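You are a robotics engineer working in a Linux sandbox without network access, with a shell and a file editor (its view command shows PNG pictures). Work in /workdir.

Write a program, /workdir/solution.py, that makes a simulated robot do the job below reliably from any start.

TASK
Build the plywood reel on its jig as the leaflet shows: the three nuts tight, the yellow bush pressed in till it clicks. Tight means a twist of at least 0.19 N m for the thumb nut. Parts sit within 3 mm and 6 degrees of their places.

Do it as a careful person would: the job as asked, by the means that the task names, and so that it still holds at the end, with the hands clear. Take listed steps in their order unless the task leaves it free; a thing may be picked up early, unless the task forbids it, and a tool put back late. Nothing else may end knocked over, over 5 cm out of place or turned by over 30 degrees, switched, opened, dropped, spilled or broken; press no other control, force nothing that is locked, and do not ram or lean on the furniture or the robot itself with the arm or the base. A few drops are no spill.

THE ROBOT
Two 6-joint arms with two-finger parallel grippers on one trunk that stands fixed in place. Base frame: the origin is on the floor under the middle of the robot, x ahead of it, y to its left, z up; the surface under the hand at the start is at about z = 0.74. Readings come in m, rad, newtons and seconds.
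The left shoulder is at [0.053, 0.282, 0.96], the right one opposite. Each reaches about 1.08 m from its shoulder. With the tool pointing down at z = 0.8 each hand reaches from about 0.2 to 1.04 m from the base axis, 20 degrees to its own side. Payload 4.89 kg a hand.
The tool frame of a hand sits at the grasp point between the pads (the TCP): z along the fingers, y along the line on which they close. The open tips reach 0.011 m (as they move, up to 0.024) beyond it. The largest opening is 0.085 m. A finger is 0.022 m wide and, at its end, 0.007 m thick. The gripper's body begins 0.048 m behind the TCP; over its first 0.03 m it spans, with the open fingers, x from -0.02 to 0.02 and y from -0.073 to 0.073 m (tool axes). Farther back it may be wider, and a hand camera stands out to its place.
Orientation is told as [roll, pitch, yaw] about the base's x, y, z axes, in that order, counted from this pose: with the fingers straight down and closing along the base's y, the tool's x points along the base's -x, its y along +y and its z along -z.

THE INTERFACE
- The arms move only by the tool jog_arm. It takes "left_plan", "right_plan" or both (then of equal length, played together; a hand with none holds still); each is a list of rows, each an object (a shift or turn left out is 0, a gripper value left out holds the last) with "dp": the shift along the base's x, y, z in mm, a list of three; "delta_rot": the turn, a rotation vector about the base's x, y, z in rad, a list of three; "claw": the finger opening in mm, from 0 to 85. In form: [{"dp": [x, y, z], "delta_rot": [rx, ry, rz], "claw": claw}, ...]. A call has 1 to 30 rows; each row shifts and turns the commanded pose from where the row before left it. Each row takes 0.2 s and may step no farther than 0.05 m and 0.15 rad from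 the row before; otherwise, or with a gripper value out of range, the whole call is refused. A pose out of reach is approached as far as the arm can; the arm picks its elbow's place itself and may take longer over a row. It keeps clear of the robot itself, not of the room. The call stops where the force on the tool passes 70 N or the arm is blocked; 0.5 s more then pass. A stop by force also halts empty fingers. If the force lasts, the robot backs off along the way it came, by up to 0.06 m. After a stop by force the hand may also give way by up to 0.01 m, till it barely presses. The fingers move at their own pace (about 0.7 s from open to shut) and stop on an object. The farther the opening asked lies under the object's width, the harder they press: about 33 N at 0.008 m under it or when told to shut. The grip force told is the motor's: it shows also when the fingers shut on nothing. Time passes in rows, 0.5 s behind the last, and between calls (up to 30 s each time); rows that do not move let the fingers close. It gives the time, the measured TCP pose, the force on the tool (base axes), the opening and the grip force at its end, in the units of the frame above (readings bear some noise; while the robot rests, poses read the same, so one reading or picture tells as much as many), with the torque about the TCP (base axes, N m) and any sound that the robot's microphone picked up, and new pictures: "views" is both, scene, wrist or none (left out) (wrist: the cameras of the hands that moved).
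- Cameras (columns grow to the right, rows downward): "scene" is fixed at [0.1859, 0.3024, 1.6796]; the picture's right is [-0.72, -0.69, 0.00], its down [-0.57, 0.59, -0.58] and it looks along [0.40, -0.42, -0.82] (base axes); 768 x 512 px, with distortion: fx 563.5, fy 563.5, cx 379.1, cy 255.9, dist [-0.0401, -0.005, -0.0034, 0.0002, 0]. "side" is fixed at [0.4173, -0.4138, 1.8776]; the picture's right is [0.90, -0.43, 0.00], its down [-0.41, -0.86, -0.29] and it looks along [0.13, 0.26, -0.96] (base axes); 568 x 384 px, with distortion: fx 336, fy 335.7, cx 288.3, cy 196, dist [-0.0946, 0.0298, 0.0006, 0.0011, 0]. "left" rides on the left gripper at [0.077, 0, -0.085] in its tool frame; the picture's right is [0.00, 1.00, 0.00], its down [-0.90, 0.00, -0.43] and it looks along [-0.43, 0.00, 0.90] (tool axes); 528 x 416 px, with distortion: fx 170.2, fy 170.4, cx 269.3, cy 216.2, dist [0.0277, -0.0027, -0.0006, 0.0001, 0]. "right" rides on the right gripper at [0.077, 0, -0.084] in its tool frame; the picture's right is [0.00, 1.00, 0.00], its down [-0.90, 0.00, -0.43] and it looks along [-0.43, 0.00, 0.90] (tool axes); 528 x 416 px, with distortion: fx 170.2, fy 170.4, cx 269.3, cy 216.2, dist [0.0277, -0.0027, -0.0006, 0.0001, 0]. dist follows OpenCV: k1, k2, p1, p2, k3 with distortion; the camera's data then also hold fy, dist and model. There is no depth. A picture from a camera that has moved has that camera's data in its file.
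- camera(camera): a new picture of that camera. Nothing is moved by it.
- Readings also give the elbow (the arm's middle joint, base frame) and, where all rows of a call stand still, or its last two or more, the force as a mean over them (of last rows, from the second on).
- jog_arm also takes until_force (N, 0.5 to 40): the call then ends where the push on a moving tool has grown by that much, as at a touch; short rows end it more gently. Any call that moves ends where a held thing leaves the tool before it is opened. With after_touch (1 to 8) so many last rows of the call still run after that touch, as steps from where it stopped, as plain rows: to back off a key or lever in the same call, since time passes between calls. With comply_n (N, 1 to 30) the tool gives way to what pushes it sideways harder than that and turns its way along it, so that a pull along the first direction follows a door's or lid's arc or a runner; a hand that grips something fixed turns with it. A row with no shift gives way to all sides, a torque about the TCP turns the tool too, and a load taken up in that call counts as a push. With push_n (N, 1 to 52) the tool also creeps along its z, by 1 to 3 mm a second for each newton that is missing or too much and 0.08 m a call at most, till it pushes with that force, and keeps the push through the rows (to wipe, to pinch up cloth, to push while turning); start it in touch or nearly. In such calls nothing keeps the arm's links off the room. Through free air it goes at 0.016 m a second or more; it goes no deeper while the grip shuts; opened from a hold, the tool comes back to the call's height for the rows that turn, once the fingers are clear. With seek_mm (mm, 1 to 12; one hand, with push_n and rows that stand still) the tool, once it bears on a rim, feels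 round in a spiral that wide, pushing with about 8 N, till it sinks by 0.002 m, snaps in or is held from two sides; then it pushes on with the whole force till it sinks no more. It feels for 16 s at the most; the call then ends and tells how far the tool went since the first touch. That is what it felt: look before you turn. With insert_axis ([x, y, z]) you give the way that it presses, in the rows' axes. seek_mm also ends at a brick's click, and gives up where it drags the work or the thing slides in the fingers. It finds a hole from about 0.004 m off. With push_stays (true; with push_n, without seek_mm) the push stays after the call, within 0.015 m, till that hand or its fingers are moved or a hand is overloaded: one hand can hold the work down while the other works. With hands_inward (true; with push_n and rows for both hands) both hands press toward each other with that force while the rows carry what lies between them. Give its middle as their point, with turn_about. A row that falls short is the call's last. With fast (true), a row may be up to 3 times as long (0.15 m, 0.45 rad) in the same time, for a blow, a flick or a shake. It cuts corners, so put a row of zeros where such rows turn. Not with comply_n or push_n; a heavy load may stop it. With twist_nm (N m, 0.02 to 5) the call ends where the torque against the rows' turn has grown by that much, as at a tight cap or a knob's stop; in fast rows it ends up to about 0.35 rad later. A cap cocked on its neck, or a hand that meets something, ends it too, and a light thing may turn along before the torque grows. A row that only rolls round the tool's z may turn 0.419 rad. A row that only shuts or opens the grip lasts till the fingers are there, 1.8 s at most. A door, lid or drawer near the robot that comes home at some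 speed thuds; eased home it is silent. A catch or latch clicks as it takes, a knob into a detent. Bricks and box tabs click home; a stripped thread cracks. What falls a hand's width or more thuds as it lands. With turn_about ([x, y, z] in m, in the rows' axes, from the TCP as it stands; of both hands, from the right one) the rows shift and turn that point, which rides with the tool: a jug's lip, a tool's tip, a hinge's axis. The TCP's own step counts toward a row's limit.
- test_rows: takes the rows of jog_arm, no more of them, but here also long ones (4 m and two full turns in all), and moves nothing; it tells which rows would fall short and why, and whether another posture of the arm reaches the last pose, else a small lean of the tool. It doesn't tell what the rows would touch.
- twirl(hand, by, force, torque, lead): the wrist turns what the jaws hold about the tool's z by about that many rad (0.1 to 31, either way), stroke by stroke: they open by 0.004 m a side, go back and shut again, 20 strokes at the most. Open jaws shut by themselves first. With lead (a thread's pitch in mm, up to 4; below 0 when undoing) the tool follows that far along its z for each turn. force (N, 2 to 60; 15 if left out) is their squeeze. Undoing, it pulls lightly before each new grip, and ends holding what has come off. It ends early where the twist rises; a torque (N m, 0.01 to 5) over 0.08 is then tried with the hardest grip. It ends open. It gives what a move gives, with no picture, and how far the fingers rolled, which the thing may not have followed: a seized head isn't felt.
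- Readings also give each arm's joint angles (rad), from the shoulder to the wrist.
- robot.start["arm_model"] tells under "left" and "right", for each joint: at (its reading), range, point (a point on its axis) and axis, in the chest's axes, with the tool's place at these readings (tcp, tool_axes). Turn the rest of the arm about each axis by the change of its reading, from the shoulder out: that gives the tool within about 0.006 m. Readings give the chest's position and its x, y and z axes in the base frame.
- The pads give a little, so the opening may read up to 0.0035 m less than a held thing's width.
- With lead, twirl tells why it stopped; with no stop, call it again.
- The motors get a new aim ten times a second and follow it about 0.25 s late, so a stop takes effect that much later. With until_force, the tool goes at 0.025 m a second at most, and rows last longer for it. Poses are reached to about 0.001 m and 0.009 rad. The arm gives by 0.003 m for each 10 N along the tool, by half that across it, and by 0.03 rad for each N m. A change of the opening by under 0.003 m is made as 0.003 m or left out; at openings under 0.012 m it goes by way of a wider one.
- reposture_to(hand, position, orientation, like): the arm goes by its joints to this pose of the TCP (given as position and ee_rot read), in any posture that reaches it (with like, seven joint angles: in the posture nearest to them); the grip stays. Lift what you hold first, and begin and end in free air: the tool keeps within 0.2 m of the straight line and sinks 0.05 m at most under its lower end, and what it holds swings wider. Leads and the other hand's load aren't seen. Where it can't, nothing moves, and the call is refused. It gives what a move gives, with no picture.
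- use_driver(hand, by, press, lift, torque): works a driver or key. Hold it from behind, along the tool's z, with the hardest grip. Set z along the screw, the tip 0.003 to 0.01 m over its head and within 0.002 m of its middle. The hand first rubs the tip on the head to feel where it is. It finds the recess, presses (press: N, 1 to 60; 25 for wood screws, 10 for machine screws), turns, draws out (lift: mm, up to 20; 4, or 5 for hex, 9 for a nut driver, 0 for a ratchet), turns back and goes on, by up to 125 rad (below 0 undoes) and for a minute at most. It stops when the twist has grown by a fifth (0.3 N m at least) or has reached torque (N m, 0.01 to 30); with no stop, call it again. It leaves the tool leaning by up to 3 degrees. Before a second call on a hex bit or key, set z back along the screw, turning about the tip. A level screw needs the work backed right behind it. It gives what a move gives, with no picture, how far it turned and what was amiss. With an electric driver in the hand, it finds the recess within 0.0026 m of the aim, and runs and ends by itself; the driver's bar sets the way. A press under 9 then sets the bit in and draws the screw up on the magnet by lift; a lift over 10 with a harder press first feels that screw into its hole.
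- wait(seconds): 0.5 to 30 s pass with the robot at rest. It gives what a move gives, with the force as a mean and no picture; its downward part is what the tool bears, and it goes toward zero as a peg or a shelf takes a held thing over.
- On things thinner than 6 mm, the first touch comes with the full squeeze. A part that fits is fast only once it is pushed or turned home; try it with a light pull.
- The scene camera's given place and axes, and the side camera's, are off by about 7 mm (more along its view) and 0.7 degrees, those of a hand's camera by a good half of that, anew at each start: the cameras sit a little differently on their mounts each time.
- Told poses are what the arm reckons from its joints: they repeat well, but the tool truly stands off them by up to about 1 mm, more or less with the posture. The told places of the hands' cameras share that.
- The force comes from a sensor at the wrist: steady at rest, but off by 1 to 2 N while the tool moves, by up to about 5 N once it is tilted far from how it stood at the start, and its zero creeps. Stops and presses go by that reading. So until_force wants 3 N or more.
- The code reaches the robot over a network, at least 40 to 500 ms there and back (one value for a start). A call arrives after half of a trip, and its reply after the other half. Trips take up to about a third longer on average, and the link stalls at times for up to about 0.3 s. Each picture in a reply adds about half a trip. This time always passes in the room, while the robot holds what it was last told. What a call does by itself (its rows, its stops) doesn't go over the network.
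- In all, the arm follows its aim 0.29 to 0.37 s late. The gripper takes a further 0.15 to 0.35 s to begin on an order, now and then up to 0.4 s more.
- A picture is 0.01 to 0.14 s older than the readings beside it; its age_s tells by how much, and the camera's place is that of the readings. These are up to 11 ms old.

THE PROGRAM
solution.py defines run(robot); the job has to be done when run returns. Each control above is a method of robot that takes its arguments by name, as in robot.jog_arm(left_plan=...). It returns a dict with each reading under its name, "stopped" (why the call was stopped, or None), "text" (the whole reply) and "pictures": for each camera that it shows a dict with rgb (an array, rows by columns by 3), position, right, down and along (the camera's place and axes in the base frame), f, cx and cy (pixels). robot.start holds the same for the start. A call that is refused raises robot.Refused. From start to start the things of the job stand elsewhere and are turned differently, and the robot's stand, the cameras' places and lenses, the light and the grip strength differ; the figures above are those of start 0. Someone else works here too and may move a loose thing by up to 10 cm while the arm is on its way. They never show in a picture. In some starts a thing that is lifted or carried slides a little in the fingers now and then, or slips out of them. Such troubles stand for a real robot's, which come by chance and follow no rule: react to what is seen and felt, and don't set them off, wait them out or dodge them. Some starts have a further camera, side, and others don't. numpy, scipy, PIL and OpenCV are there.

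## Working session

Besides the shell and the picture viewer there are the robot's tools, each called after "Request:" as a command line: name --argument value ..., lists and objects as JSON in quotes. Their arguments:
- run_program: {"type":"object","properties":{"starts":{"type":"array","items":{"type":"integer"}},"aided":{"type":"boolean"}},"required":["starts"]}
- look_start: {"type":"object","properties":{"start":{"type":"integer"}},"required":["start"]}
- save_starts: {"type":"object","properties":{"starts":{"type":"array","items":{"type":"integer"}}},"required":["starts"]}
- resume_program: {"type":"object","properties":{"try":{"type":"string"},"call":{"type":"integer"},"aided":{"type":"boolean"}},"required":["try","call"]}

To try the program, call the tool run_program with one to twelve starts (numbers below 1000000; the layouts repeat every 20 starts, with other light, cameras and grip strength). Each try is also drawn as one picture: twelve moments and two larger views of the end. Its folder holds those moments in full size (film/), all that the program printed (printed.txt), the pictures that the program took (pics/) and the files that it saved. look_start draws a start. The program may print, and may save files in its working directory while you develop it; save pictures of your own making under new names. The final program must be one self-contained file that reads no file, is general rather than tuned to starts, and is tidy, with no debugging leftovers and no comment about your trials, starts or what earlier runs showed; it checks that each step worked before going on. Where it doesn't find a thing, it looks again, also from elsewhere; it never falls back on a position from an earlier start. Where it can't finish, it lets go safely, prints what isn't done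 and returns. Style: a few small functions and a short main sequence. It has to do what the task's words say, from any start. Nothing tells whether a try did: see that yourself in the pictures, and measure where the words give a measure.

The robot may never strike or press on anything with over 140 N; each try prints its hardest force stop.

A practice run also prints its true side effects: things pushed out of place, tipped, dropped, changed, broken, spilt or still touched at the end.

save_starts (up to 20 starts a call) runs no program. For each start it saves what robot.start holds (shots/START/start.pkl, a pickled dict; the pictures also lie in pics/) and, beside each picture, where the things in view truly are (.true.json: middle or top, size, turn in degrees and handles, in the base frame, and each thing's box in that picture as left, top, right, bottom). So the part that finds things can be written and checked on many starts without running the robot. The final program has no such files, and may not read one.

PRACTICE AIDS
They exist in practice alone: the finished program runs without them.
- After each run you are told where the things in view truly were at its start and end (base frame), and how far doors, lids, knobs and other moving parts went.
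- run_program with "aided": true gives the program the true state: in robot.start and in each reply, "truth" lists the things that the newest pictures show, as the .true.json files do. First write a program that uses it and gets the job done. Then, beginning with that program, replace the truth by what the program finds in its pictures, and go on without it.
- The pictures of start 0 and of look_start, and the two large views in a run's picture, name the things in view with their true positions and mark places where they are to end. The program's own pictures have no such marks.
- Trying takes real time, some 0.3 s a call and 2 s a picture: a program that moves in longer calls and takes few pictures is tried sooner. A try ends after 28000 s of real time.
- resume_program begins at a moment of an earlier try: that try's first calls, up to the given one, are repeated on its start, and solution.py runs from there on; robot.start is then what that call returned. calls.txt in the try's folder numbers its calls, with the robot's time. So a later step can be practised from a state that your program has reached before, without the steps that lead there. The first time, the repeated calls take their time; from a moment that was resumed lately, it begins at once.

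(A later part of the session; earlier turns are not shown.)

View /workdir/tmp/all_scene.png

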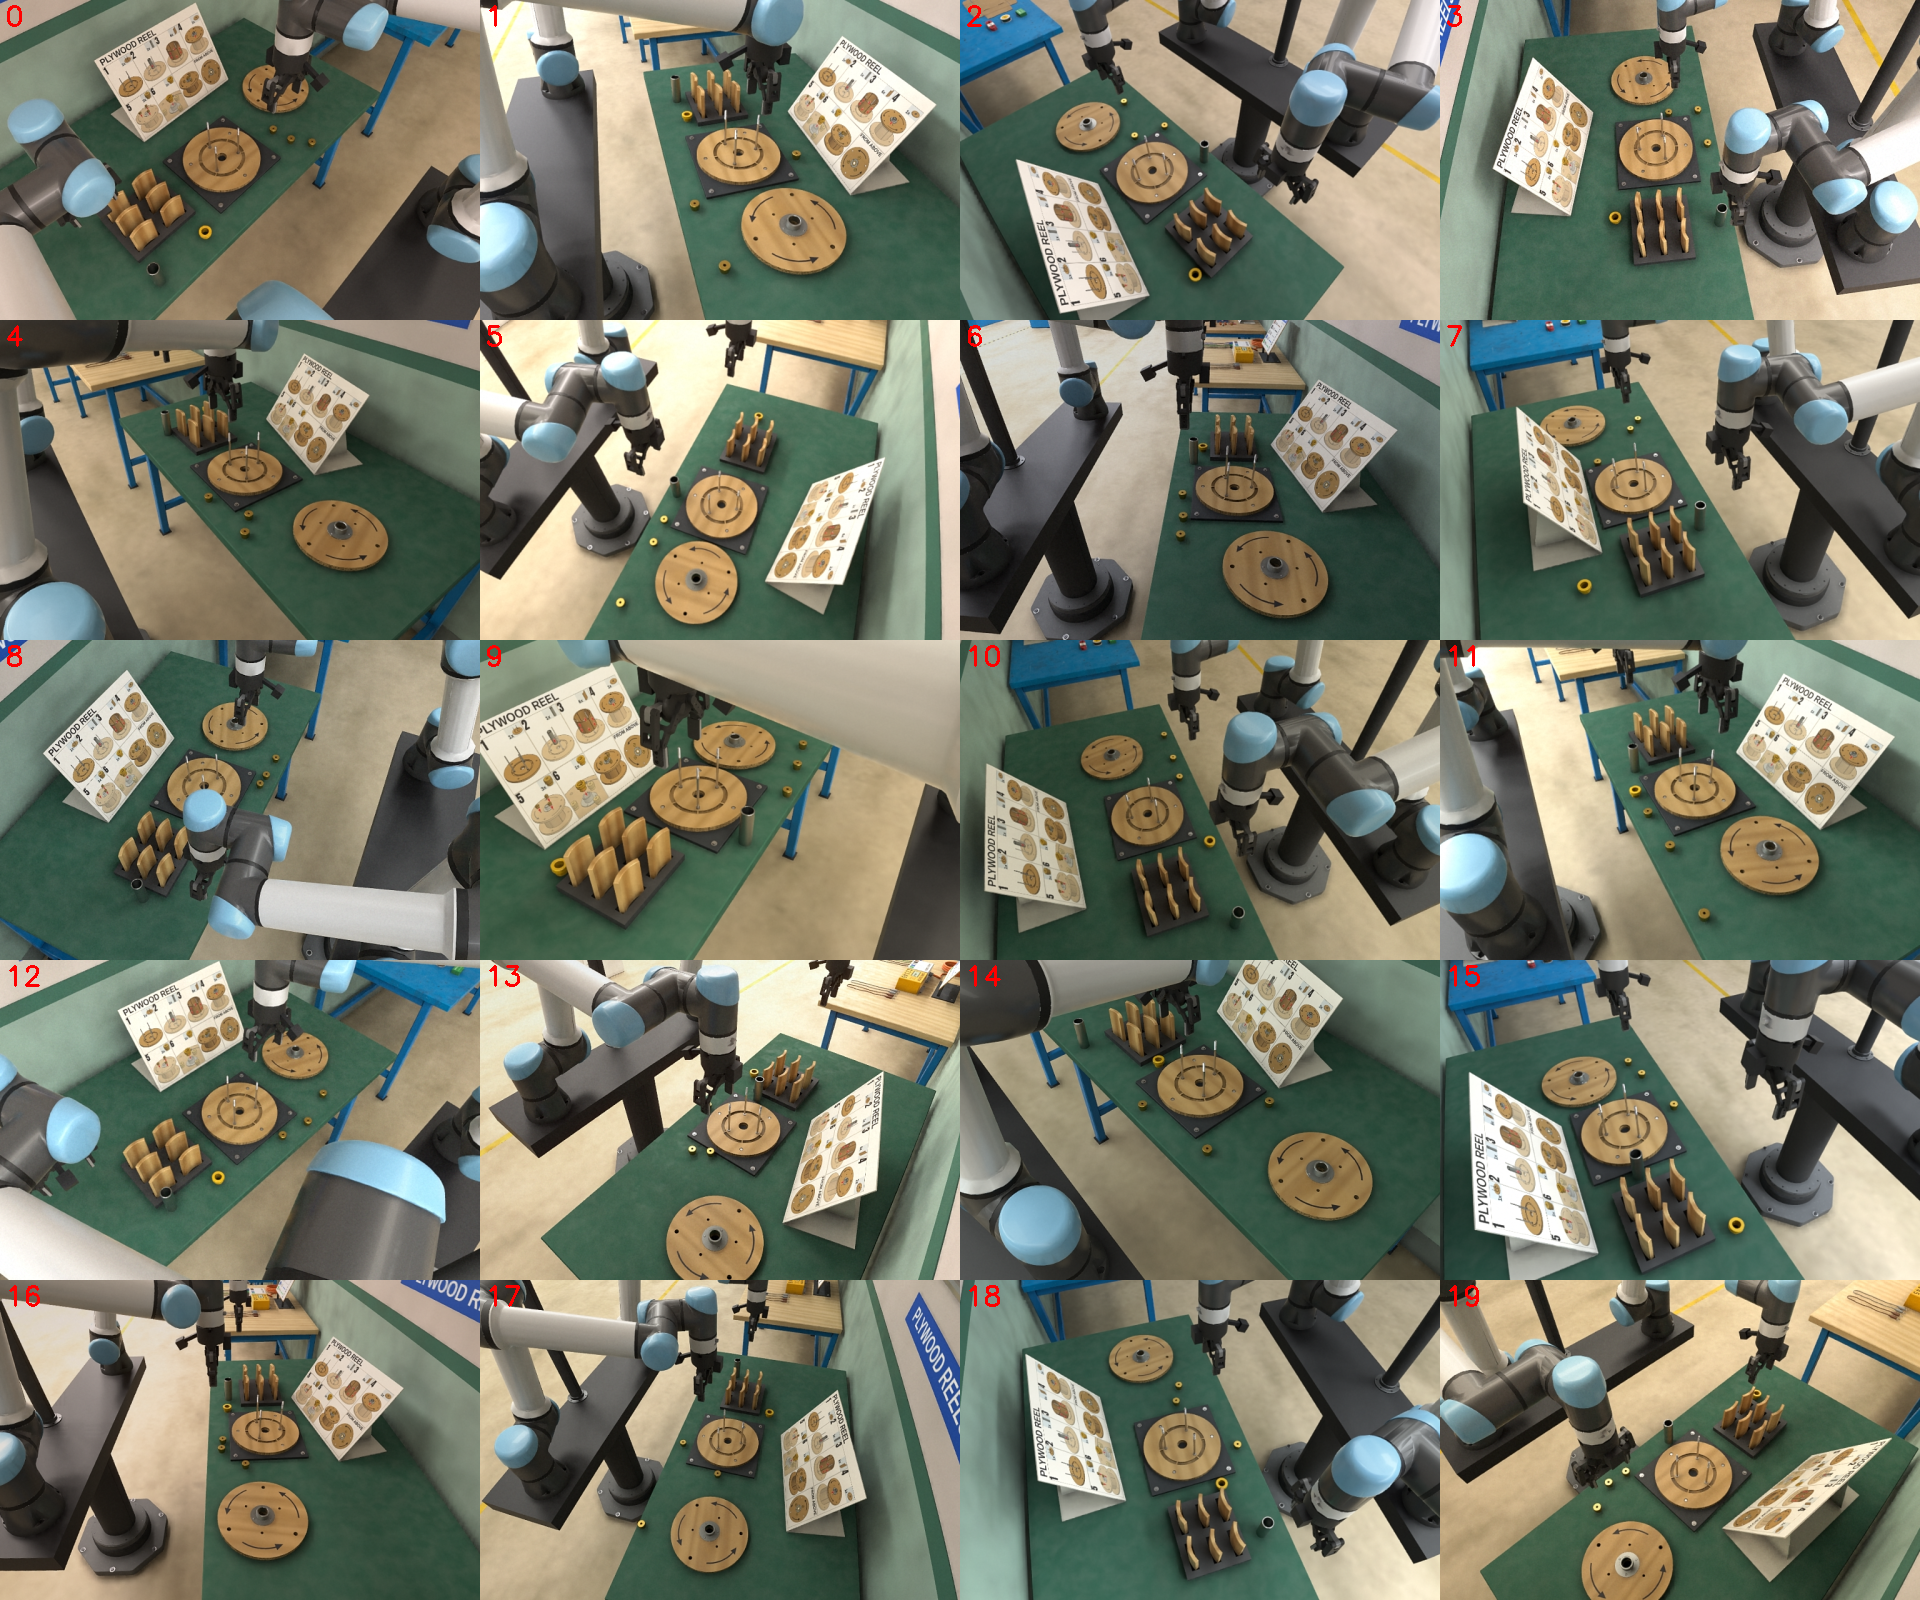

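```bash
cd /workdir; cat > tmp/tab.py <<'E'
import json, glob, pickle, numpy as np
for i in range(20):
    things={}
    for f in glob.glob(f'shots/{i}/pics/*.true.json'):
        for t in json.load(open(f))['things']:
            things[(t['name'],tuple(t.get('centre',t.get('top'))))]=t
    s=pickle.load(open(f'shots/{i}/start.pkl','rb'))
    print('== start',i,'L',s['left_position'],s['left_ee_rot'],'R',s['right_position'],s['right_ee_rot'],'chest',s['chest position'],s['chest axes'][0], list(s['pictures']))
    for k,t in sorted(things.items()):
        print('   ',t['name'],k[1],t['size'],t['yaw'],t['foot_top_z'], {a:b for a,b in t.items() if a not in('name','centre','size','yaw','foot_top_z','box','tilt')} or '')
E
python3 tmp/tab.py
```

```text
== start 0 L [0.6444, 0.2563, 1.0069] [0.0, -0.002, 0.0] R [0.5166, -0.2173, 1.0839] [0.0, 0.0, -0.002] chest [-0.0001, 0.0, 0.9602] [1.0, -0.0004, 0.0] ['scene', 'right', 'left', 'side']
    arbor bush (0.525, 0.066, 0.752) [0.036, 0.036, 0.025] -97.0 [0.74, 0.765] 
    arbor tube (0.518, 0.24, 0.79) [0.032, 0.032, 0.099] 137.0 [0.74, 0.839] 
    barrel stave (0.623, 0.095, 0.796) [0.018, 0.071, 0.1] 0.0 [0.746, 0.846] 
    barrel stave (0.623, 0.195, 0.796) [0.018, 0.071, 0.1] 0.0 [0.746, 0.846] 
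    barrel stave (0.685, 0.095, 0.796) [0.018, 0.071, 0.1] 0.0 [0.746, 0.846] 
    barrel stave (0.685, 0.195, 0.796) [0.018, 0.071, 0.1] 0.0 [0.746, 0.846] 
    barrel stave (0.747, 0.095, 0.796) [0.018, 0.071, 0.1] 0.0 [0.746, 0.846] 
    barrel stave (0.747, 0.195, 0.796) [0.018, 0.071, 0.1] 0.0 [0.746, 0.846] 
    lower reel flange (0.675, -0.15, 0.818) [0.248, 0.248, 0.136] -90.0 [0.75, 0.886] 
    thumb nut (0.502, -0.405, 0.75) [0.025, 0.025, 0.021] -139.0 [0.74, 0.761] 
    thumb nut (0.562, -0.368, 0.75) [0.025, 0.025, 0.021] 157.0 [0.74, 0.761] 
    thumb nut (0.633, -0.359, 0.75) [0.025, 0.025, 0.021] -23.0 [0.74, 0.761] 
    upper reel flange (0.763, -0.527, 0.759) [0.248, 0.248, 0.038] -179.0 [0.74, 0.778] 
== start 1 L [0.604, 0.4023, 1.0352] [0.0, 0.0, 0.0] R [0.5669, -0.1812, 1.0233] [0.0, -0.002, -0.002] chest [0.0001, 0.0001, 0.9602] [1.0, -0.0004, 0.0] ['scene', 'right', 'left', 'side']
    arbor bush (0.469, 0.19, 0.752) [0.036, 0.036, 0.025] 42.0 [0.74, 0.765] 
    arbor tube (0.457, 0.322, 0.79) [0.032, 0.032, 0.099] 95.0 [0.74, 0.839] 
    barrel stave (0.523, 0.195, 0.796) [0.018, 0.071, 0.1] 0.0 [0.746, 0.846] 
    barrel stave (0.523, 0.295, 0.796) [0.018, 0.071, 0.1] 0.0 [0.746, 0.846] 
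    barrel stave (0.585, 0.195, 0.796) [0.018, 0.071, 0.1] 0.0 [0.746, 0.846] 
    barrel stave (0.585, 0.295, 0.796) [0.018, 0.071, 0.1] 0.0 [0.746, 0.846] 
    barrel stave (0.647, 0.195, 0.796) [0.018, 0.071, 0.1] 0.0 [0.746, 0.846] 
    barrel stave (0.647, 0.295, 0.796) [0.018, 0.071, 0.1] 0.0 [0.746, 0.846] 
    leaflet (0.918, -0.073, 0.873) [0.42, 0.193, 0.265] -91.0 [0.74, 1.005] 
    lower reel flange (0.575, -0.05, 0.818) [0.248, 0.248, 0.136] -90.0 [0.75, 0.886] 
    thumb nut (0.404, -0.211, 0.75) [0.025, 0.025, 0.021] 87.0 [0.74, 0.761] 
    thumb nut (0.426, -0.403, 0.75) [0.025, 0.025, 0.021] -2.0 [0.74, 0.761] 
    thumb nut (0.744, -0.099, 0.75) [0.025, 0.025, 0.021] 106.0 [0.74, 0.761] 
    upper reel flange (0.618, -0.342, 0.759) [0.248, 0.248, 0.038] -83.0 [0.74, 0.778] 
== start 2 L [0.5756, 0.4474, 1.0434] [0.0, 0.0, 0.0] R [0.6465, -0.1391, 1.0182] [0.0, 0.0, 0.0] chest [0.0001, 0.0, 0.9598] [1.0, -0.0004, 0.0] ['scene', 'right', 'left', 'side']
    arbor bush (0.803, 0.413, 0.752) [0.036, 0.036, 0.025] 12.0 [0.74, 0.765] 
    arbor tube (0.501, 0.133, 0.79) [0.032, 0.032, 0.099] 174.0 [0.74, 0.839] 
    barrel stave (0.623, 0.295, 0.796) [0.018, 0.071, 0.1] 0.0 [0.746, 0.846] 
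    barrel stave (0.623, 0.395, 0.796) [0.018, 0.071, 0.1] 0.0 [0.746, 0.846] 
    barrel stave (0.685, 0.295, 0.796) [0.018, 0.071, 0.1] 0.0 [0.746, 0.846] 
    barrel stave (0.685, 0.395, 0.796) [0.018, 0.071, 0.1] 0.0 [0.746, 0.846] 
    barrel stave (0.747, 0.295, 0.796) [0.018, 0.071, 0.1] 0.0 [0.746, 0.846] 
    barrel stave (0.747, 0.395, 0.796) [0.018, 0.071, 0.1] 0.0 [0.746, 0.846] 
    lower reel flange (0.675, 0.05, 0.818) [0.248, 0.248, 0.136] -90.0 [0.75, 0.886] 
    thumb nut (0.509, -0.086, 0.75) [0.025, 0.025, 0.021] -109.0 [0.74, 0.761] 
    thumb nut (0.549, -0.307, 0.75) [0.025, 0.025, 0.021] 0.0 [0.74, 0.761] 
    thumb nut (0.625, -0.125, 0.75) [0.025, 0.025, 0.021] 44.0 [0.74, 0.761] 
    upper reel flange (0.729, -0.297, 0.759) [0.248, 0.248, 0.038] 176.0 [0.74, 0.778] 
== start 3 L [0.472, 0.3926, 1.0625] [-0.002, 0.0, 0.001] R [0.5523, -0.0984, 1.0019] [0.0, 0.0, -0.002] chest [-0.0001, -0.0001, 0.9601] [1.0, -0.0004, 0.0] ['scene', 'right', 'left', 'side']
    arbor bush (0.773, 0.245, 0.752) [0.036, 0.036, 0.025] -127.0 [0.74, 0.765] 
    arbor tube (0.456, 0.291, 0.79) [0.032, 0.032, 0.099] -171.0 [0.74, 0.839] 
    barrel stave (0.573, 0.245, 0.796) [0.018, 0.071, 0.1] 0.0 [0.746, 0.846] 
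    barrel stave (0.573, 0.345, 0.796) [0.018, 0.071, 0.1] 0.0 [0.746, 0.846] 
    barrel stave (0.635, 0.245, 0.796) [0.018, 0.071, 0.1] 0.0 [0.746, 0.846] 
    barrel stave (0.635, 0.345, 0.796) [0.018, 0.071, 0.1] 0.0 [0.746, 0.846] 
    barrel stave (0.697, 0.245, 0.796) [0.018, 0.071, 0.1] 0.0 [0.746, 0.846] 
    barrel stave (0.697, 0.345, 0.796) [0.018, 0.071, 0.1] 0.0 [0.746, 0.846] 
    lower reel flange (0.625, 0.0, 0.818) [0.248, 0.248, 0.136] -90.0 [0.75, 0.886] 
    thumb nut (0.446, -0.004, 0.75) [0.025, 0.025, 0.021] 141.0 [0.74, 0.761] 
    thumb nut (0.458, -0.157, 0.75) [0.025, 0.025, 0.021] 179.0 [0.74, 0.761] 
    thumb nut (0.565, -0.157, 0.75) [0.025, 0.025, 0.021] 153.0 [0.74, 0.761] 
    upper reel flange (0.642, -0.336, 0.759) [0.248, 0.248, 0.038] -80.0 [0.74, 0.778] 
== start 4 L [0.6313, 0.4836, 1.0191] [0.0, 0.0, -0.002] R [0.557, -0.0632, 1.033] [0.002, 0.0, -0.002] chest [0.0001, -0.0, 0.96] [1.0, -0.0004, 0.0] ['scene', 'right', 'left', 'side']
    arbor bush (0.803, 0.471, 0.752) [0.036, 0.036, 0.025] 138.0 [0.74, 0.765] 
    arbor tube (0.578, 0.394, 0.79) [0.032, 0.032, 0.099] -26.0 [0.74, 0.839] 
    barrel stave (0.623, 0.245, 0.796) [0.018, 0.071, 0.1] 0.0 [0.746, 0.846] 
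    barrel stave (0.623, 0.345, 0.796) [0.018, 0.071, 0.1] 0.0 [0.746, 0.846] 
    barrel stave (0.685, 0.245, 0.796) [0.018, 0.071, 0.1] 0.0 [0.746, 0.846] 
    barrel stave (0.685, 0.345, 0.796) [0.018, 0.071, 0.1] 0.0 [0.746, 0.846] 
    barrel stave (0.747, 0.245, 0.796) [0.018, 0.071, 0.1] 0.0 [0.746, 0.846] 
    barrel stave (0.747, 0.345, 0.796) [0.018, 0.071, 0.1] 0.0 [0.746, 0.846] 
    lower reel flange (0.675, 0.0, 0.818) [0.248, 0.248, 0.136] -90.0 [0.75, 0.886] 
    thumb nut (0.505, -0.048, 0.75) [0.025, 0.025, 0.021] 34.0 [0.74, 0.761] 
    thumb nut (0.509, -0.233, 0.75) [0.025, 0.025, 0.021] 155.0 [0.74, 0.761] 
    thumb nut (0.559, -0.182, 0.75) [0.025, 0.025, 0.021] 58.0 [0.74, 0.761] 
    upper reel flange (0.722, -0.377, 0.759) [0.248, 0.248, 0.038] 22.0 [0.74, 0.778] 
== start 5 L [0.6471, 0.2644, 1.0955] [0.0, 0.0, -0.002] R [0.5423, -0.141, 1.0452] [0.0, -0.002, 0.0] chest [0.0, 0.0, 0.9599] [1.0, -0.0004, 0.0] ['scene', 'right', 'left', 'side']
    arbor bush (0.722, 0.418, 0.752) [0.036, 0.036, 0.025] 11.0 [0.74, 0.765] 
    arbor tube (0.554, -0.06, 0.79) [0.032, 0.032, 0.099] 21.0 [0.74, 0.839] 
    barrel stave (0.673, 0.195, 0.796) [0.018, 0.071, 0.1] 0.0 [0.746, 0.846] 
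    barrel stave (0.673, 0.295, 0.796) [0.018, 0.071, 0.1] 0.0 [0.746, 0.846] 
    barrel stave (0.735, 0.195, 0.796) [0.018, 0.071, 0.1] 0.0 [0.746, 0.846] 
    barrel stave (0.735, 0.295, 0.796) [0.018, 0.071, 0.1] 0.0 [0.746, 0.846] 
    barrel stave (0.797, 0.195, 0.796) [0.018, 0.071, 0.1] 0.0 [0.746, 0.846] 
    barrel stave (0.797, 0.295, 0.796) [0.018, 0.071, 0.1] 0.0 [0.746, 0.846] 
    lower reel flange (0.725, -0.05, 0.818) [0.248, 0.248, 0.136] -90.0 [0.75, 0.886] 
    thumb nut (0.561, -0.175, 0.75) [0.025, 0.025, 0.021] 139.0 [0.74, 0.761] 
    thumb nut (0.562, -0.468, 0.75) [0.025, 0.025, 0.021] 77.0 [0.74, 0.761] 
    thumb nut (0.565, -0.262, 0.75) [0.025, 0.025, 0.021] -56.0 [0.74, 0.761] 
    upper reel flange (0.744, -0.324, 0.759) [0.248, 0.248, 0.038] 4.0 [0.74, 0.778] 
== start 6 L [0.5487, 0.3713, 1.0829] [0.0, 0.0, 0.0] R [0.5319, -0.1765, 1.0616] [0.0, 0.0, -0.001] chest [0.0001, 0.0001, 0.9601] [1.0, -0.0004, 0.0] ['scene', 'right', 'left', 'side']
    arbor bush (0.566, 0.213, 0.752) [0.036, 0.036, 0.025] -68.0 [0.74, 0.765] 
    arbor tube (0.534, 0.125, 0.79) [0.032, 0.032, 0.099] 24.0 [0.74, 0.839] 
    barrel stave (0.623, 0.195, 0.796) [0.018, 0.071, 0.1] 0.0 [0.746, 0.846] 
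    barrel stave (0.623, 0.295, 0.796) [0.018, 0.071, 0.1] 0.0 [0.746, 0.846] 
    barrel stave (0.685, 0.195, 0.796) [0.018, 0.071, 0.1] 0.0 [0.746, 0.846] 
    barrel stave (0.685, 0.295, 0.796) [0.018, 0.071, 0.1] 0.0 [0.746, 0.846] 
    barrel stave (0.747, 0.195, 0.796) [0.018, 0.071, 0.1] 0.0 [0.746, 0.846] 
    barrel stave (0.747, 0.295, 0.796) [0.018, 0.071, 0.1] 0.0 [0.746, 0.846] 
    lower reel flange (0.675, -0.05, 0.818) [0.248, 0.248, 0.136] -90.0 [0.75, 0.886] 
    thumb nut (0.509, -0.084, 0.75) [0.025, 0.025, 0.021] 83.0 [0.74, 0.761] 
    thumb nut (0.518, -0.265, 0.75) [0.025, 0.025, 0.021] -31.0 [0.74, 0.761] 
    thumb nut (0.52, -0.189, 0.75) [0.025, 0.025, 0.021] -31.0 [0.74, 0.761] 
    upper reel flange (0.755, -0.366, 0.759) [0.248, 0.248, 0.038] -90.0 [0.74, 0.778] 
== start 7 L [0.5254, 0.1944, 1.0558] [0.0, 0.0, -0.002] R [0.6461, -0.3024, 1.011] [-0.002, 0.0, 0.0] chest [0.0001, 0.0002, 0.96] [1.0, -0.0004, 0.0] ['scene', 'right', 'left', 'side']
    arbor bush (0.906, 0.173, 0.752) [0.036, 0.036, 0.025] -18.0 [0.74, 0.765] 
    arbor tube (0.54, 0.083, 0.79) [0.032, 0.032, 0.099] -178.0 [0.74, 0.839] 
    barrel stave (0.623, 0.095, 0.796) [0.018, 0.071, 0.1] 0.0 [0.746, 0.846] 
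    barrel stave (0.623, 0.195, 0.796) [0.018, 0.071, 0.1] 0.0 [0.746, 0.846] 
    barrel stave (0.685, 0.095, 0.796) [0.018, 0.071, 0.1] 0.0 [0.746, 0.846] 
    barrel stave (0.685, 0.195, 0.796) [0.018, 0.071, 0.1] 0.0 [0.746, 0.846] 
    barrel stave (0.747, 0.095, 0.796) [0.018, 0.071, 0.1] 0.0 [0.746, 0.846] 
    barrel stave (0.747, 0.195, 0.796) [0.018, 0.071, 0.1] 0.0 [0.746, 0.846] 
    leaflet (0.922, -0.14, 0.873) [0.42, 0.193, 0.265] -93.0 [0.74, 1.005] 
    lower reel flange (0.675, -0.15, 0.818) [0.248, 0.248, 0.136] -90.0 [0.75, 0.886] 
    thumb nut (0.554, -0.5, 0.75) [0.025, 0.025, 0.021] -31.0 [0.74, 0.761] 
    thumb nut (0.599, -0.448, 0.75) [0.025, 0.025, 0.021] 9.0 [0.74, 0.761] 
    thumb nut (0.76, -0.305, 0.75) [0.025, 0.025, 0.021] -166.0 [0.74, 0.761] 
    upper reel flange (0.8, -0.56, 0.759) [0.248, 0.248, 0.038] 159.0 [0.74, 0.778] 
== start 8 L [0.4895, 0.343, 1.0009] [0.0, 0.0, -0.002] R [0.6043, -0.1335, 1.0706] [0.0, 0.002, 0.0] chest [0.0, -0.0, 0.96] [1.0, -0.0004, 0.0] ['scene', 'right', 'left', 'side']
    arbor bush (0.64, 0.113, 0.752) [0.036, 0.036, 0.025] 118.0 [0.74, 0.765] 
    arbor tube (0.707, 0.378, 0.79) [0.032, 0.032, 0.099] -51.0 [0.74, 0.839] 
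    barrel stave (0.673, 0.195, 0.796) [0.018, 0.071, 0.1] 0.0 [0.746, 0.846] 
    barrel stave (0.673, 0.295, 0.796) [0.018, 0.071, 0.1] 0.0 [0.746, 0.846] 
    barrel stave (0.735, 0.195, 0.796) [0.018, 0.071, 0.1] 0.0 [0.746, 0.846] 
    barrel stave (0.735, 0.295, 0.796) [0.018, 0.071, 0.1] 0.0 [0.746, 0.846] 
    barrel stave (0.797, 0.195, 0.796) [0.018, 0.071, 0.1] 0.0 [0.746, 0.846] 
    barrel stave (0.797, 0.295, 0.796) [0.018, 0.071, 0.1] 0.0 [0.746, 0.846] 
    lower reel flange (0.725, -0.05, 0.818) [0.248, 0.248, 0.136] -90.0 [0.75, 0.886] 
    thumb nut (0.55, -0.273, 0.75) [0.025, 0.025, 0.021] 44.0 [0.74, 0.761] 
    thumb nut (0.552, -0.186, 0.75) [0.025, 0.025, 0.021] 129.0 [0.74, 0.761] 
    thumb nut (0.557, -0.141, 0.75) [0.025, 0.025, 0.021] -88.0 [0.74, 0.761] 
    upper reel flange (0.753, -0.367, 0.759) [0.248, 0.248, 0.038] -64.0 [0.74, 0.778] 
== start 9 L [0.5498, 0.1089, 1.0967] [0.0, 0.0, 0.0] R [0.5514, -0.3314, 1.0126] [0.0, 0.002, 0.0] chest [0.0001, 0.0, 0.96] [1.0, 0.0, 0.0] ['scene', 'right', 'left', 'side']
    arbor bush (0.806, 0.208, 0.752) [0.036, 0.036, 0.025] 130.0 [0.74, 0.765] 
    arbor tube (0.503, -0.079, 0.79) [0.032, 0.032, 0.099] 90.0 [0.74, 0.839] 
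    barrel stave (0.623, 0.095, 0.796) [0.018, 0.071, 0.1] 0.0 [0.746, 0.846] 
    barrel stave (0.623, 0.195, 0.796) [0.018, 0.071, 0.1] 0.0 [0.746, 0.846] 
    barrel stave (0.685, 0.095, 0.796) [0.018, 0.071, 0.1] 0.0 [0.746, 0.846] 
    barrel stave (0.685, 0.195, 0.796) [0.018, 0.071, 0.1] 0.0 [0.746, 0.846] 
    barrel stave (0.747, 0.095, 0.796) [0.018, 0.071, 0.1] 0.0 [0.746, 0.846] 
    barrel stave (0.747, 0.195, 0.796) [0.018, 0.071, 0.1] 0.0 [0.746, 0.846] 
    lower reel flange (0.675, -0.15, 0.818) [0.248, 0.248, 0.136] -90.0 [0.75, 0.886] 
    thumb nut (0.485, -0.29, 0.75) [0.025, 0.025, 0.021] 113.0 [0.74, 0.761] 
    thumb nut (0.506, -0.419, 0.75) [0.025, 0.025, 0.021] -118.0 [0.74, 0.761] 
    thumb nut (0.53, -0.529, 0.75) [0.025, 0.025, 0.021] -20.0 [0.74, 0.761] 
    upper reel flange (0.714, -0.425, 0.759) [0.248, 0.248, 0.038] 94.0 [0.74, 0.778] 
== start 10 L [0.5798, 0.2923, 1.0618] [0.0, 0.0, 0.0] R [0.5438, -0.1333, 1.0266] [0.0, 0.0, 0.0] chest [-0.0001, -0.0001, 0.9601] [1.0, -0.0004, 0.0] ['scene', 'right', 'left', 'side']
    arbor bush (0.559, 0.125, 0.752) [0.036, 0.036, 0.025] -141.0 [0.74, 0.765] 
    arbor tube (0.583, 0.393, 0.79) [0.032, 0.032, 0.099] 91.0 [0.74, 0.839] 
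    barrel stave (0.673, 0.195, 0.796) [0.018, 0.071, 0.1] 0.0 [0.746, 0.846] 
    barrel stave (0.673, 0.295, 0.796) [0.018, 0.071, 0.1] 0.0 [0.746, 0.846] 
    barrel stave (0.735, 0.195, 0.796) [0.018, 0.071, 0.1] 0.0 [0.746, 0.846] 
    barrel stave (0.735, 0.295, 0.796) [0.018, 0.071, 0.1] 0.0 [0.746, 0.846] 
    barrel stave (0.797, 0.195, 0.796) [0.018, 0.071, 0.1] 0.0 [0.746, 0.846] 
    barrel stave (0.797, 0.295, 0.796) [0.018, 0.071, 0.1] 0.0 [0.746, 0.846] 
    lower reel flange (0.725, -0.05, 0.818) [0.248, 0.248, 0.136] -90.0 [0.75, 0.886] 
    thumb nut (0.555, -0.447, 0.75) [0.025, 0.025, 0.021] 57.0 [0.74, 0.761] 
    thumb nut (0.559, -0.296, 0.75) [0.025, 0.025, 0.021] -105.0 [0.74, 0.761] 
    thumb nut (0.566, -0.186, 0.75) [0.025, 0.025, 0.021] -116.0 [0.74, 0.761] 
    upper reel flange (0.793, -0.389, 0.759) [0.248, 0.248, 0.038] -163.0 [0.74, 0.778] 
== start 11 L [0.5331, 0.1726, 1.0116] [0.0, 0.0, 0.0] R [0.5971, -0.2691, 1.0703] [0.002, -0.004, 0.002] chest [-0.0001, 0.0, 0.96] [1.0, -0.0004, 0.0] ['scene', 'right', 'left', 'side']
    arbor bush (0.453, -0.083, 0.752) [0.036, 0.036, 0.025] 2.0 [0.74, 0.765] 
    arbor tube (0.495, 0.036, 0.79) [0.032, 0.032, 0.099] -40.0 [0.74, 0.839] 
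    barrel stave (0.573, 0.095, 0.796) [0.018, 0.071, 0.1] 0.0 [0.746, 0.846] 
    barrel stave (0.573, 0.195, 0.796) [0.018, 0.071, 0.1] 0.0 [0.746, 0.846] 
    barrel stave (0.635, 0.095, 0.796) [0.018, 0.071, 0.1] 0.0 [0.746, 0.846] 
    barrel stave (0.635, 0.195, 0.796) [0.018, 0.071, 0.1] 0.0 [0.746, 0.846] 
    barrel stave (0.697, 0.095, 0.796) [0.018, 0.071, 0.1] 0.0 [0.746, 0.846] 
    barrel stave (0.697, 0.195, 0.796) [0.018, 0.071, 0.1] 0.0 [0.746, 0.846] 
    leaflet (0.961, -0.23, 0.873) [0.42, 0.193, 0.265] -88.0 [0.74, 1.005] 
    lower reel flange (0.625, -0.15, 0.818) [0.248, 0.248, 0.136] -90.0 [0.75, 0.886] 
    thumb nut (0.45, -0.536, 0.75) [0.025, 0.025, 0.021] 66.0 [0.74, 0.761] 
    thumb nut (0.456, -0.183, 0.75) [0.025, 0.025, 0.021] 52.0 [0.74, 0.761] 
    thumb nut (0.462, -0.324, 0.75) [0.025, 0.025, 0.021] -55.0 [0.74, 0.761] 
    upper reel flange (0.687, -0.45, 0.759) [0.248, 0.248, 0.038] 164.0 [0.74, 0.778] 
== start 12 L [0.5726, 0.4648, 1.0649] [0.0, 0.0, -0.002] R [0.5557, -0.0762, 1.0658] [0.0, -0.002, -0.002] chest [0.0003, 0.0, 0.96] [1.0, -0.0004, 0.0] ['scene', 'right', 'left', 'side']
    arbor bush (0.492, 0.163, 0.752) [0.036, 0.036, 0.025] 90.0 [0.74, 0.765] 
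    arbor tube (0.521, 0.314, 0.79) [0.032, 0.032, 0.099] 177.0 [0.74, 0.839] 
    barrel stave (0.573, 0.195, 0.796) [0.018, 0.071, 0.1] 0.0 [0.746, 0.846] 
    barrel stave (0.573, 0.295, 0.796) [0.018, 0.071, 0.1] 0.0 [0.746, 0.846] 
    barrel stave (0.635, 0.195, 0.796) [0.018, 0.071, 0.1] 0.0 [0.746, 0.846] 
    barrel stave (0.635, 0.295, 0.796) [0.018, 0.071, 0.1] 0.0 [0.746, 0.846] 
    barrel stave (0.697, 0.195, 0.796) [0.018, 0.071, 0.1] 0.0 [0.746, 0.846] 
    barrel stave (0.697, 0.295, 0.796) [0.018, 0.071, 0.1] 0.0 [0.746, 0.846] 
    lower reel flange (0.625, -0.05, 0.818) [0.248, 0.248, 0.136] -90.0 [0.75, 0.886] 
    thumb nut (0.444, -0.186, 0.75) [0.025, 0.025, 0.021] 42.0 [0.74, 0.761] 
    thumb nut (0.463, -0.086, 0.75) [0.025, 0.025, 0.021] 67.0 [0.74, 0.761] 
    thumb nut (0.483, -0.317, 0.75) [0.025, 0.025, 0.021] 118.0 [0.74, 0.761] 
    upper reel flange (0.683, -0.398, 0.759) [0.248, 0.248, 0.038] -109.0 [0.74, 0.778] 
== start 13 L [0.6546, 0.4286, 1.0452] [0.0, 0.0, 0.0] R [0.6563, -0.239, 1.0387] [0.0, 0.0, -0.002] chest [0.0, 0.0, 0.96] [1.0, -0.0004, 0.0] ['scene', 'right', 'left', 'side']
    arbor bush (0.493, 0.227, 0.752) [0.036, 0.036, 0.025] -170.0 [0.74, 0.765] 
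    arbor tube (0.58, 0.114, 0.79) [0.032, 0.032, 0.099] -54.0 [0.74, 0.839] 
    barrel stave (0.573, 0.195, 0.796) [0.018, 0.071, 0.1] 0.0 [0.746, 0.846] 
    barrel stave (0.573, 0.295, 0.796) [0.018, 0.071, 0.1] 0.0 [0.746, 0.846] 
    barrel stave (0.635, 0.195, 0.796) [0.018, 0.071, 0.1] 0.0 [0.746, 0.846] 
    barrel stave (0.635, 0.295, 0.796) [0.018, 0.071, 0.1] 0.0 [0.746, 0.846] 
    barrel stave (0.697, 0.195, 0.796) [0.018, 0.071, 0.1] 0.0 [0.746, 0.846] 
    barrel stave (0.697, 0.295, 0.796) [0.018, 0.071, 0.1] 0.0 [0.746, 0.846] 
    leaflet (0.942, -0.045, 0.873) [0.42, 0.193, 0.265] -75.0 [0.74, 1.005] 
    lower reel flange (0.625, -0.05, 0.818) [0.248, 0.248, 0.136] -90.0 [0.75, 0.886] 
    thumb nut (0.461, -0.036, 0.75) [0.025, 0.025, 0.021] 13.0 [0.74, 0.761] 
    thumb nut (0.549, -0.231, 0.75) [0.025, 0.025, 0.021] 129.0 [0.74, 0.761] 
    thumb nut (0.601, -0.202, 0.751) [0.025, 0.025, 0.021] 90.0 [0.74, 0.762] 
    upper reel flange (0.785, -0.421, 0.759) [0.248, 0.248, 0.038] 177.0 [0.74, 0.778] 
== start 14 L [0.607, 0.2356, 1.0576] [-0.002, 0.0, 0.0] R [0.5333, -0.1729, 1.0317] [0.0, 0.0, -0.002] chest [0.0, 0.0004, 0.96] [1.0, -0.0004, 0.0] ['scene', 'right', 'left', 'side']
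    arbor bush (0.593, 0.01, 0.752) [0.036, 0.036, 0.025] 173.0 [0.74, 0.765] 
    arbor tube (0.464, 0.244, 0.79) [0.032, 0.032, 0.099] 101.0 [0.74, 0.839] 
    barrel stave (0.573, 0.095, 0.796) [0.018, 0.071, 0.1] 0.0 [0.746, 0.846] 
    barrel stave (0.573, 0.195, 0.796) [0.018, 0.071, 0.1] 0.0 [0.746, 0.846] 
    barrel stave (0.635, 0.095, 0.796) [0.018, 0.071, 0.1] 0.0 [0.746, 0.846] 
    barrel stave (0.635, 0.195, 0.796) [0.018, 0.071, 0.1] 0.0 [0.746, 0.846] 
    barrel stave (0.697, 0.095, 0.796) [0.018, 0.071, 0.1] 0.0 [0.746, 0.846] 
    barrel stave (0.697, 0.195, 0.796) [0.018, 0.071, 0.1] 0.0 [0.746, 0.846] 
    lower reel flange (0.625, -0.15, 0.818) [0.248, 0.248, 0.136] -90.0 [0.75, 0.886] 
    thumb nut (0.449, -0.108, 0.75) [0.025, 0.025, 0.021] 63.0 [0.74, 0.761] 
    thumb nut (0.484, -0.343, 0.75) [0.025, 0.025, 0.021] -70.0 [0.74, 0.761] 
    thumb nut (0.727, -0.33, 0.75) [0.025, 0.025, 0.021] 137.0 [0.74, 0.761] 
    upper reel flange (0.647, -0.574, 0.759) [0.248, 0.248, 0.038] 4.0 [0.74, 0.778] 
== start 15 L [0.5605, 0.2465, 1.0539] [0.0, 0.0, -0.002] R [0.6919, -0.25, 0.991] [0.0, 0.0, 0.0] chest [0.0001, 0.0001, 0.96] [1.0, -0.0004, 0.0] ['scene', 'right', 'left', 'side']
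    arbor bush (0.637, 0.343, 0.752) [0.036, 0.036, 0.025] 178.0 [0.74, 0.765] 
    arbor tube (0.791, 0.107, 0.79) [0.032, 0.032, 0.099] -66.0 [0.74, 0.839] 
    barrel stave (0.723, 0.195, 0.796) [0.018, 0.071, 0.1] 0.0 [0.746, 0.846] 
    barrel stave (0.723, 0.295, 0.796) [0.018, 0.071, 0.1] 0.0 [0.746, 0.846] 
    barrel stave (0.785, 0.195, 0.796) [0.018, 0.071, 0.1] 0.0 [0.746, 0.846] 
    barrel stave (0.785, 0.295, 0.796) [0.018, 0.071, 0.1] 0.0 [0.746, 0.846] 
    barrel stave (0.847, 0.195, 0.796) [0.018, 0.071, 0.1] 0.0 [0.746, 0.846] 
    barrel stave (0.847, 0.295, 0.796) [0.018, 0.071, 0.1] 0.0 [0.746, 0.846] 
    lower reel flange (0.775, -0.05, 0.818) [0.248, 0.248, 0.136] -90.0 [0.75, 0.886] 
    thumb nut (0.6, -0.085, 0.75) [0.025, 0.025, 0.021] -176.0 [0.74, 0.761] 
    thumb nut (0.637, -0.273, 0.75) [0.025, 0.025, 0.021] 64.0 [0.74, 0.761] 
    thumb nut (0.657, -0.359, 0.75) [0.025, 0.025, 0.021] 10.0 [0.74, 0.761] 
    upper reel flange (0.841, -0.334, 0.759) [0.248, 0.248, 0.038] -171.0 [0.74, 0.778] 
== start 16 L [0.6483, 0.4035, 0.9937] [0.0, 0.002, 0.0] R [0.5472, -0.1227, 1.032] [0.0, -0.001, -0.002] chest [0.0001, 0.0001, 0.9601] [1.0, -0.0004, 0.0] ['scene', 'right', 'left', 'side']
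    arbor bush (0.586, 0.112, 0.752) [0.036, 0.036, 0.025] -174.0 [0.74, 0.765] 
    arbor tube (0.594, 0.204, 0.79) [0.032, 0.032, 0.099] -144.0 [0.74, 0.839] 
    barrel stave (0.673, 0.195, 0.796) [0.018, 0.071, 0.1] 0.0 [0.746, 0.846] 
    barrel stave (0.673, 0.295, 0.796) [0.018, 0.071, 0.1] 0.0 [0.746, 0.846] 
    barrel stave (0.735, 0.195, 0.796) [0.018, 0.071, 0.1] 0.0 [0.746, 0.846] 
    barrel stave (0.735, 0.295, 0.796) [0.018, 0.071, 0.1] 0.0 [0.746, 0.846] 
    barrel stave (0.797, 0.195, 0.796) [0.018, 0.071, 0.1] 0.0 [0.746, 0.846] 
    barrel stave (0.797, 0.295, 0.796) [0.018, 0.071, 0.1] 0.0 [0.746, 0.846] 
    lower reel flange (0.725, -0.05, 0.818) [0.248, 0.248, 0.136] -90.0 [0.75, 0.886] 
    thumb nut (0.561, -0.137, 0.75) [0.025, 0.025, 0.021] -167.0 [0.74, 0.761] 
    thumb nut (0.565, -0.089, 0.75) [0.025, 0.025, 0.021] -120.0 [0.74, 0.761] 
    thumb nut (0.639, -0.22, 0.75) [0.025, 0.025, 0.021] -32.0 [0.74, 0.761] 
    upper reel flange (0.672, -0.426, 0.759) [0.248, 0.248, 0.038] 172.0 [0.74, 0.778] 
== start 17 L [0.6309, 0.3789, 0.9979] [0.0, 0.0, 0.0] R [0.552, -0.0974, 1.0552] [0.002, 0.0, -0.002] chest [-0.0001, 0.0002, 0.96] [1.0, -0.0004, 0.0] ['scene', 'right', 'left', 'side']
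    arbor bush (0.769, 0.156, 0.752) [0.036, 0.036, 0.025] -42.0 [0.74, 0.765] 
    arbor tube (0.569, 0.398, 0.79) [0.032, 0.032, 0.099] -136.0 [0.74, 0.839] 
    barrel stave (0.573, 0.195, 0.796) [0.018, 0.071, 0.1] 0.0 [0.746, 0.846] 
    barrel stave (0.573, 0.295, 0.796) [0.018, 0.071, 0.1] 0.0 [0.746, 0.846] 
    barrel stave (0.635, 0.195, 0.796) [0.018, 0.071, 0.1] 0.0 [0.746, 0.846] 
    barrel stave (0.635, 0.295, 0.796) [0.018, 0.071, 0.1] 0.0 [0.746, 0.846] 
    barrel stave (0.697, 0.195, 0.796) [0.018, 0.071, 0.1] 0.0 [0.746, 0.846] 
    barrel stave (0.697, 0.295, 0.796) [0.018, 0.071, 0.1] 0.0 [0.746, 0.846] 
    lower reel flange (0.625, -0.05, 0.818) [0.248, 0.248, 0.136] -90.0 [0.75, 0.886] 
    thumb nut (0.429, -0.465, 0.75) [0.025, 0.025, 0.021] -110.0 [0.74, 0.761] 
    thumb nut (0.45, -0.102, 0.75) [0.025, 0.025, 0.021] -113.0 [0.74, 0.761] 
    thumb nut (0.623, -0.211, 0.75) [0.025, 0.025, 0.021] -78.0 [0.74, 0.761] 
    upper reel flange (0.652, -0.432, 0.759) [0.248, 0.248, 0.038] 100.0 [0.74, 0.778] 
== start 18 L [0.5114, 0.4015, 0.9989] [0.0, 0.0, 0.0] R [0.551, -0.1019, 1.0025] [0.0, 0.0, 0.0] chest [0.0, -0.0, 0.9599] [1.0, -0.0004, 0.0] ['scene', 'right', 'left', 'side']
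    arbor bush (0.599, 0.168, 0.752) [0.036, 0.036, 0.025] -25.0 [0.74, 0.765] 
    arbor tube (0.537, 0.338, 0.79) [0.032, 0.032, 0.099] 42.0 [0.74, 0.839] 
    barrel stave (0.623, 0.245, 0.796) [0.018, 0.071, 0.1] 0.0 [0.746, 0.846] 
    barrel stave (0.623, 0.345, 0.796) [0.018, 0.071, 0.1] 0.0 [0.746, 0.846] 
    barrel stave (0.685, 0.245, 0.796) [0.018, 0.071, 0.1] 0.0 [0.746, 0.846] 
    barrel stave (0.685, 0.345, 0.796) [0.018, 0.071, 0.1] 0.0 [0.746, 0.846] 
    barrel stave (0.747, 0.245, 0.796) [0.018, 0.071, 0.1] 0.0 [0.746, 0.846] 
    barrel stave (0.747, 0.345, 0.796) [0.018, 0.071, 0.1] 0.0 [0.746, 0.846] 
    lower reel flange (0.675, 0.0, 0.818) [0.248, 0.248, 0.136] -90.0 [0.75, 0.886] 
    thumb nut (0.502, 0.051, 0.75) [0.025, 0.025, 0.021] -99.0 [0.74, 0.761] 
    thumb nut (0.617, -0.25, 0.75) [0.025, 0.025, 0.021] -158.0 [0.74, 0.761] 
    thumb nut (0.645, -0.182, 0.75) [0.025, 0.025, 0.021] 3.0 [0.74, 0.761] 
    upper reel flange (0.719, -0.434, 0.759) [0.248, 0.248, 0.038] 12.0 [0.74, 0.778] 
== start 19 L [0.669, 0.2957, 0.9941] [0.0, 0.0, 0.0] R [0.6395, -0.2557, 1.0358] [0.0, 0.0, -0.002] chest [0.0001, 0.0001, 0.9599] [1.0, -0.0004, 0.0] ['scene', 'right', 'left', 'side']
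    arbor bush (0.608, 0.434, 0.752) [0.036, 0.036, 0.025] -20.0 [0.74, 0.765] 
    arbor tube (0.515, 0.044, 0.79) [0.032, 0.032, 0.099] -56.0 [0.74, 0.839] 
    barrel stave (0.623, 0.245, 0.796) [0.018, 0.071, 0.1] 0.0 [0.746, 0.846] 
    barrel stave (0.623, 0.345, 0.796) [0.018, 0.071, 0.1] 0.0 [0.746, 0.846] 
    barrel stave (0.685, 0.245, 0.796) [0.018, 0.071, 0.1] 0.0 [0.746, 0.846] 
    barrel stave (0.685, 0.345, 0.796) [0.018, 0.071, 0.1] 0.0 [0.746, 0.846] 
    barrel stave (0.747, 0.245, 0.796) [0.018, 0.071, 0.1] 0.0 [0.746, 0.846] 
    barrel stave (0.747, 0.345, 0.796) [0.018, 0.071, 0.1] 0.0 [0.746, 0.846] 
    leaflet (0.983, 0.122, 0.873) [0.42, 0.193, 0.265] -97.0 [0.74, 1.005] 
    lower reel flange (0.675, 0.0, 0.818) [0.248, 0.248, 0.136] -90.0 [0.75, 0.886] 
    thumb nut (0.506, -0.216, 0.75) [0.025, 0.025, 0.021] -50.0 [0.74, 0.761] 
    thumb nut (0.514, -0.151, 0.75) [0.025, 0.025, 0.021] 40.0 [0.74, 0.761] 
    thumb nut (0.549, -0.295, 0.75) [0.025, 0.025, 0.021] -64.0 [0.74, 0.761] 
    upper reel flange (0.745, -0.34, 0.759) [0.248, 0.248, 0.038] -77.0 [0.74, 0.778] 
```

```bash
cd /workdir; python3 -c "
import cv2, numpy as np
a=cv2.imread('shots/9/pics/000_scene.png')[20:350,0:330]
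b=cv2.imread('shots/0/pics/000_scene.png')[0:240,140:380]
cv2.imwrite('tmp/leaf.png',np.hstack([cv2.resize(a,(990,990),interpolation=cv2.INTER_CUBIC),cv2.resize(b,(990,990),interpolation=cv2.INTER_CUBIC)]))
"
```

```text
(no output)
```

View /workdir/tmp/leaf.png

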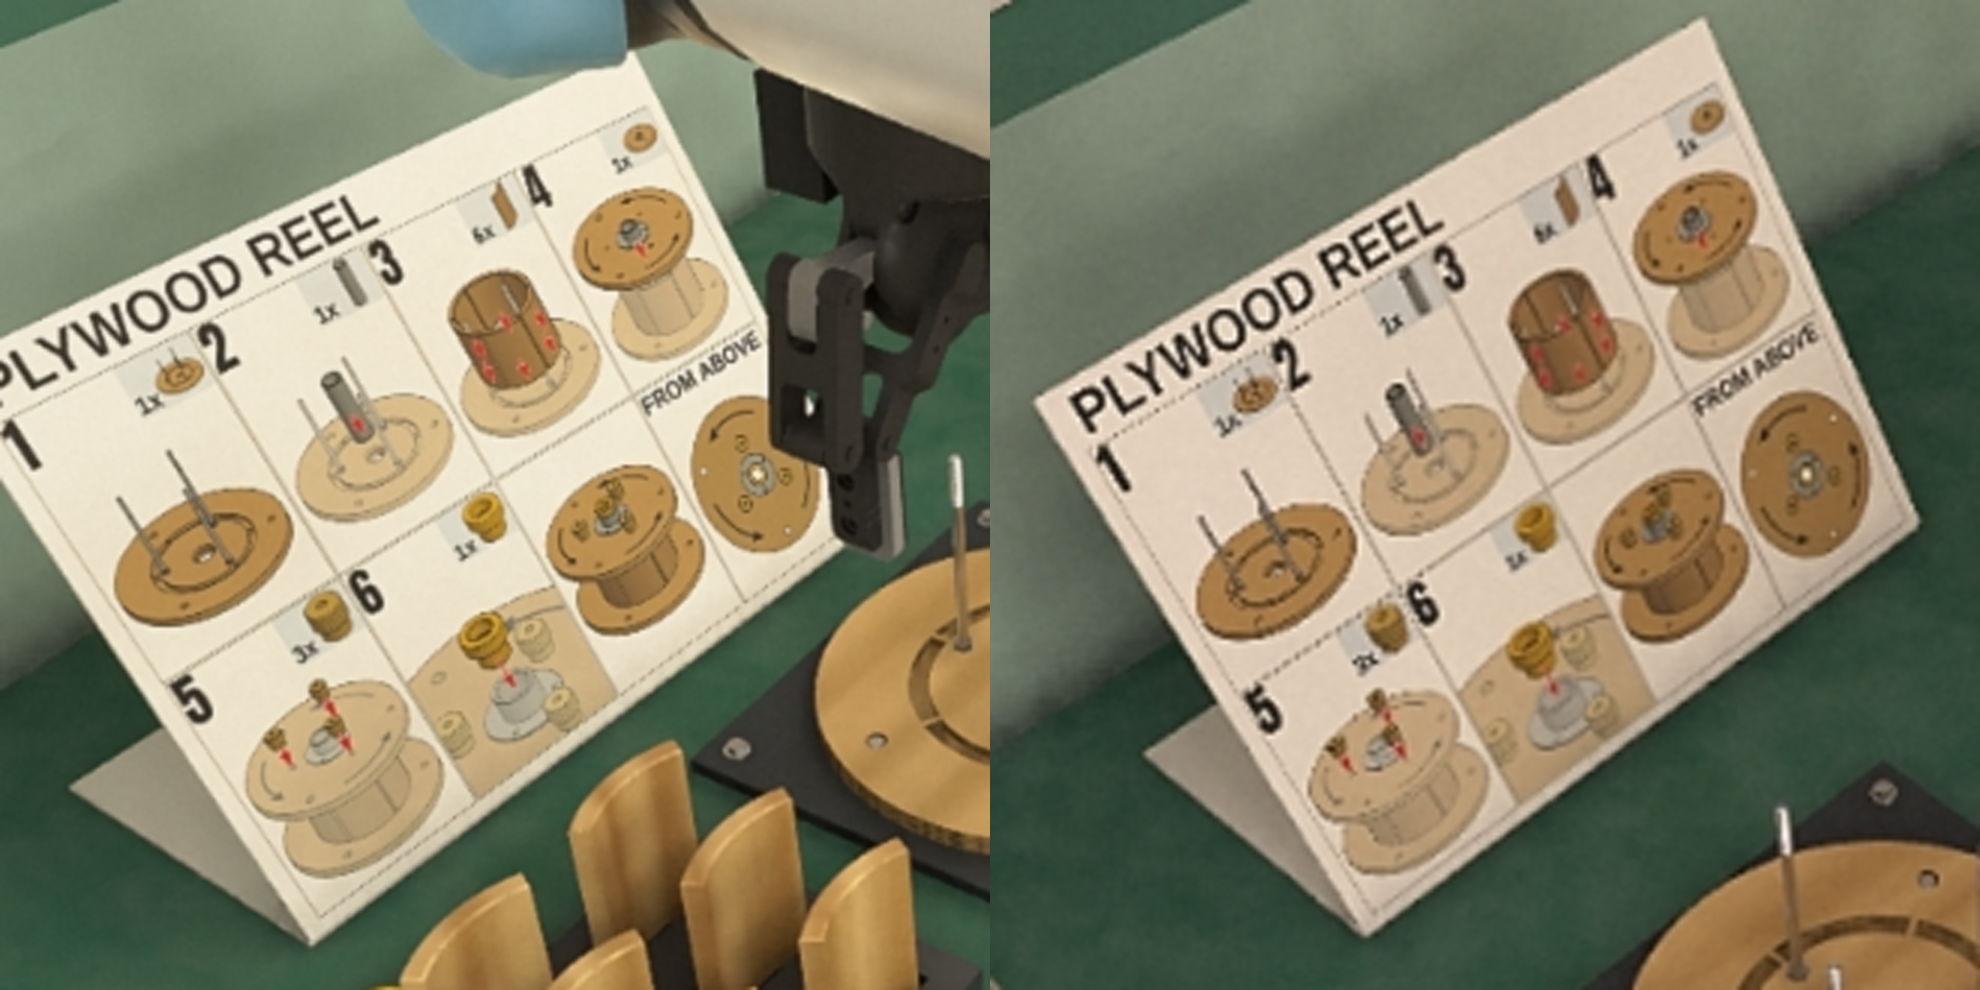

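Request:
look_start --start 1

```text
time: 0.0
left_position: [0.604, 0.4023, 1.0352]
left_ee_rot: [0.0, 0.0, 0.0]
left_wrist_force: [0.0, 0.0, 0.0]
left_moment: [0.0, 0.0, 0.0]
left_opening: 0.0851
left_finger_force: 0.0
left_joint angles: [-0.216, 0.117, 0.0, 1.724, 1.841, 1.571, -0.216]
left_elbow: [0.1101, 0.4241, 1.3822]
right_position: [0.5669, -0.1812, 1.0233]
right_ee_rot: [0.0, -0.002, -0.002]
right_wrist_force: [0.0, 0.0, 0.0]
right_moment: [0.0, 0.0, 0.0]
right_opening: 0.0851
right_finger_force: 0.1
right_joint angles: [0.199, 0.164, 0.0, 1.703, 1.868, 1.571, 0.199]
right_elbow: [0.126, -0.4, 1.379]
chest position: [0.0001, 0.0001, 0.9602]
chest axes: [[1.0, -0.0004, 0.0], [0.0004, 1.0, 0.0], [0.0, 0.0, 1.0]]
pictures: runs/002_start1/pics/000_scene.png, runs/002_start1/pics/000_right.png, runs/002_start1/pics/000_left.png, runs/002_start1/pics/000_side.png
```

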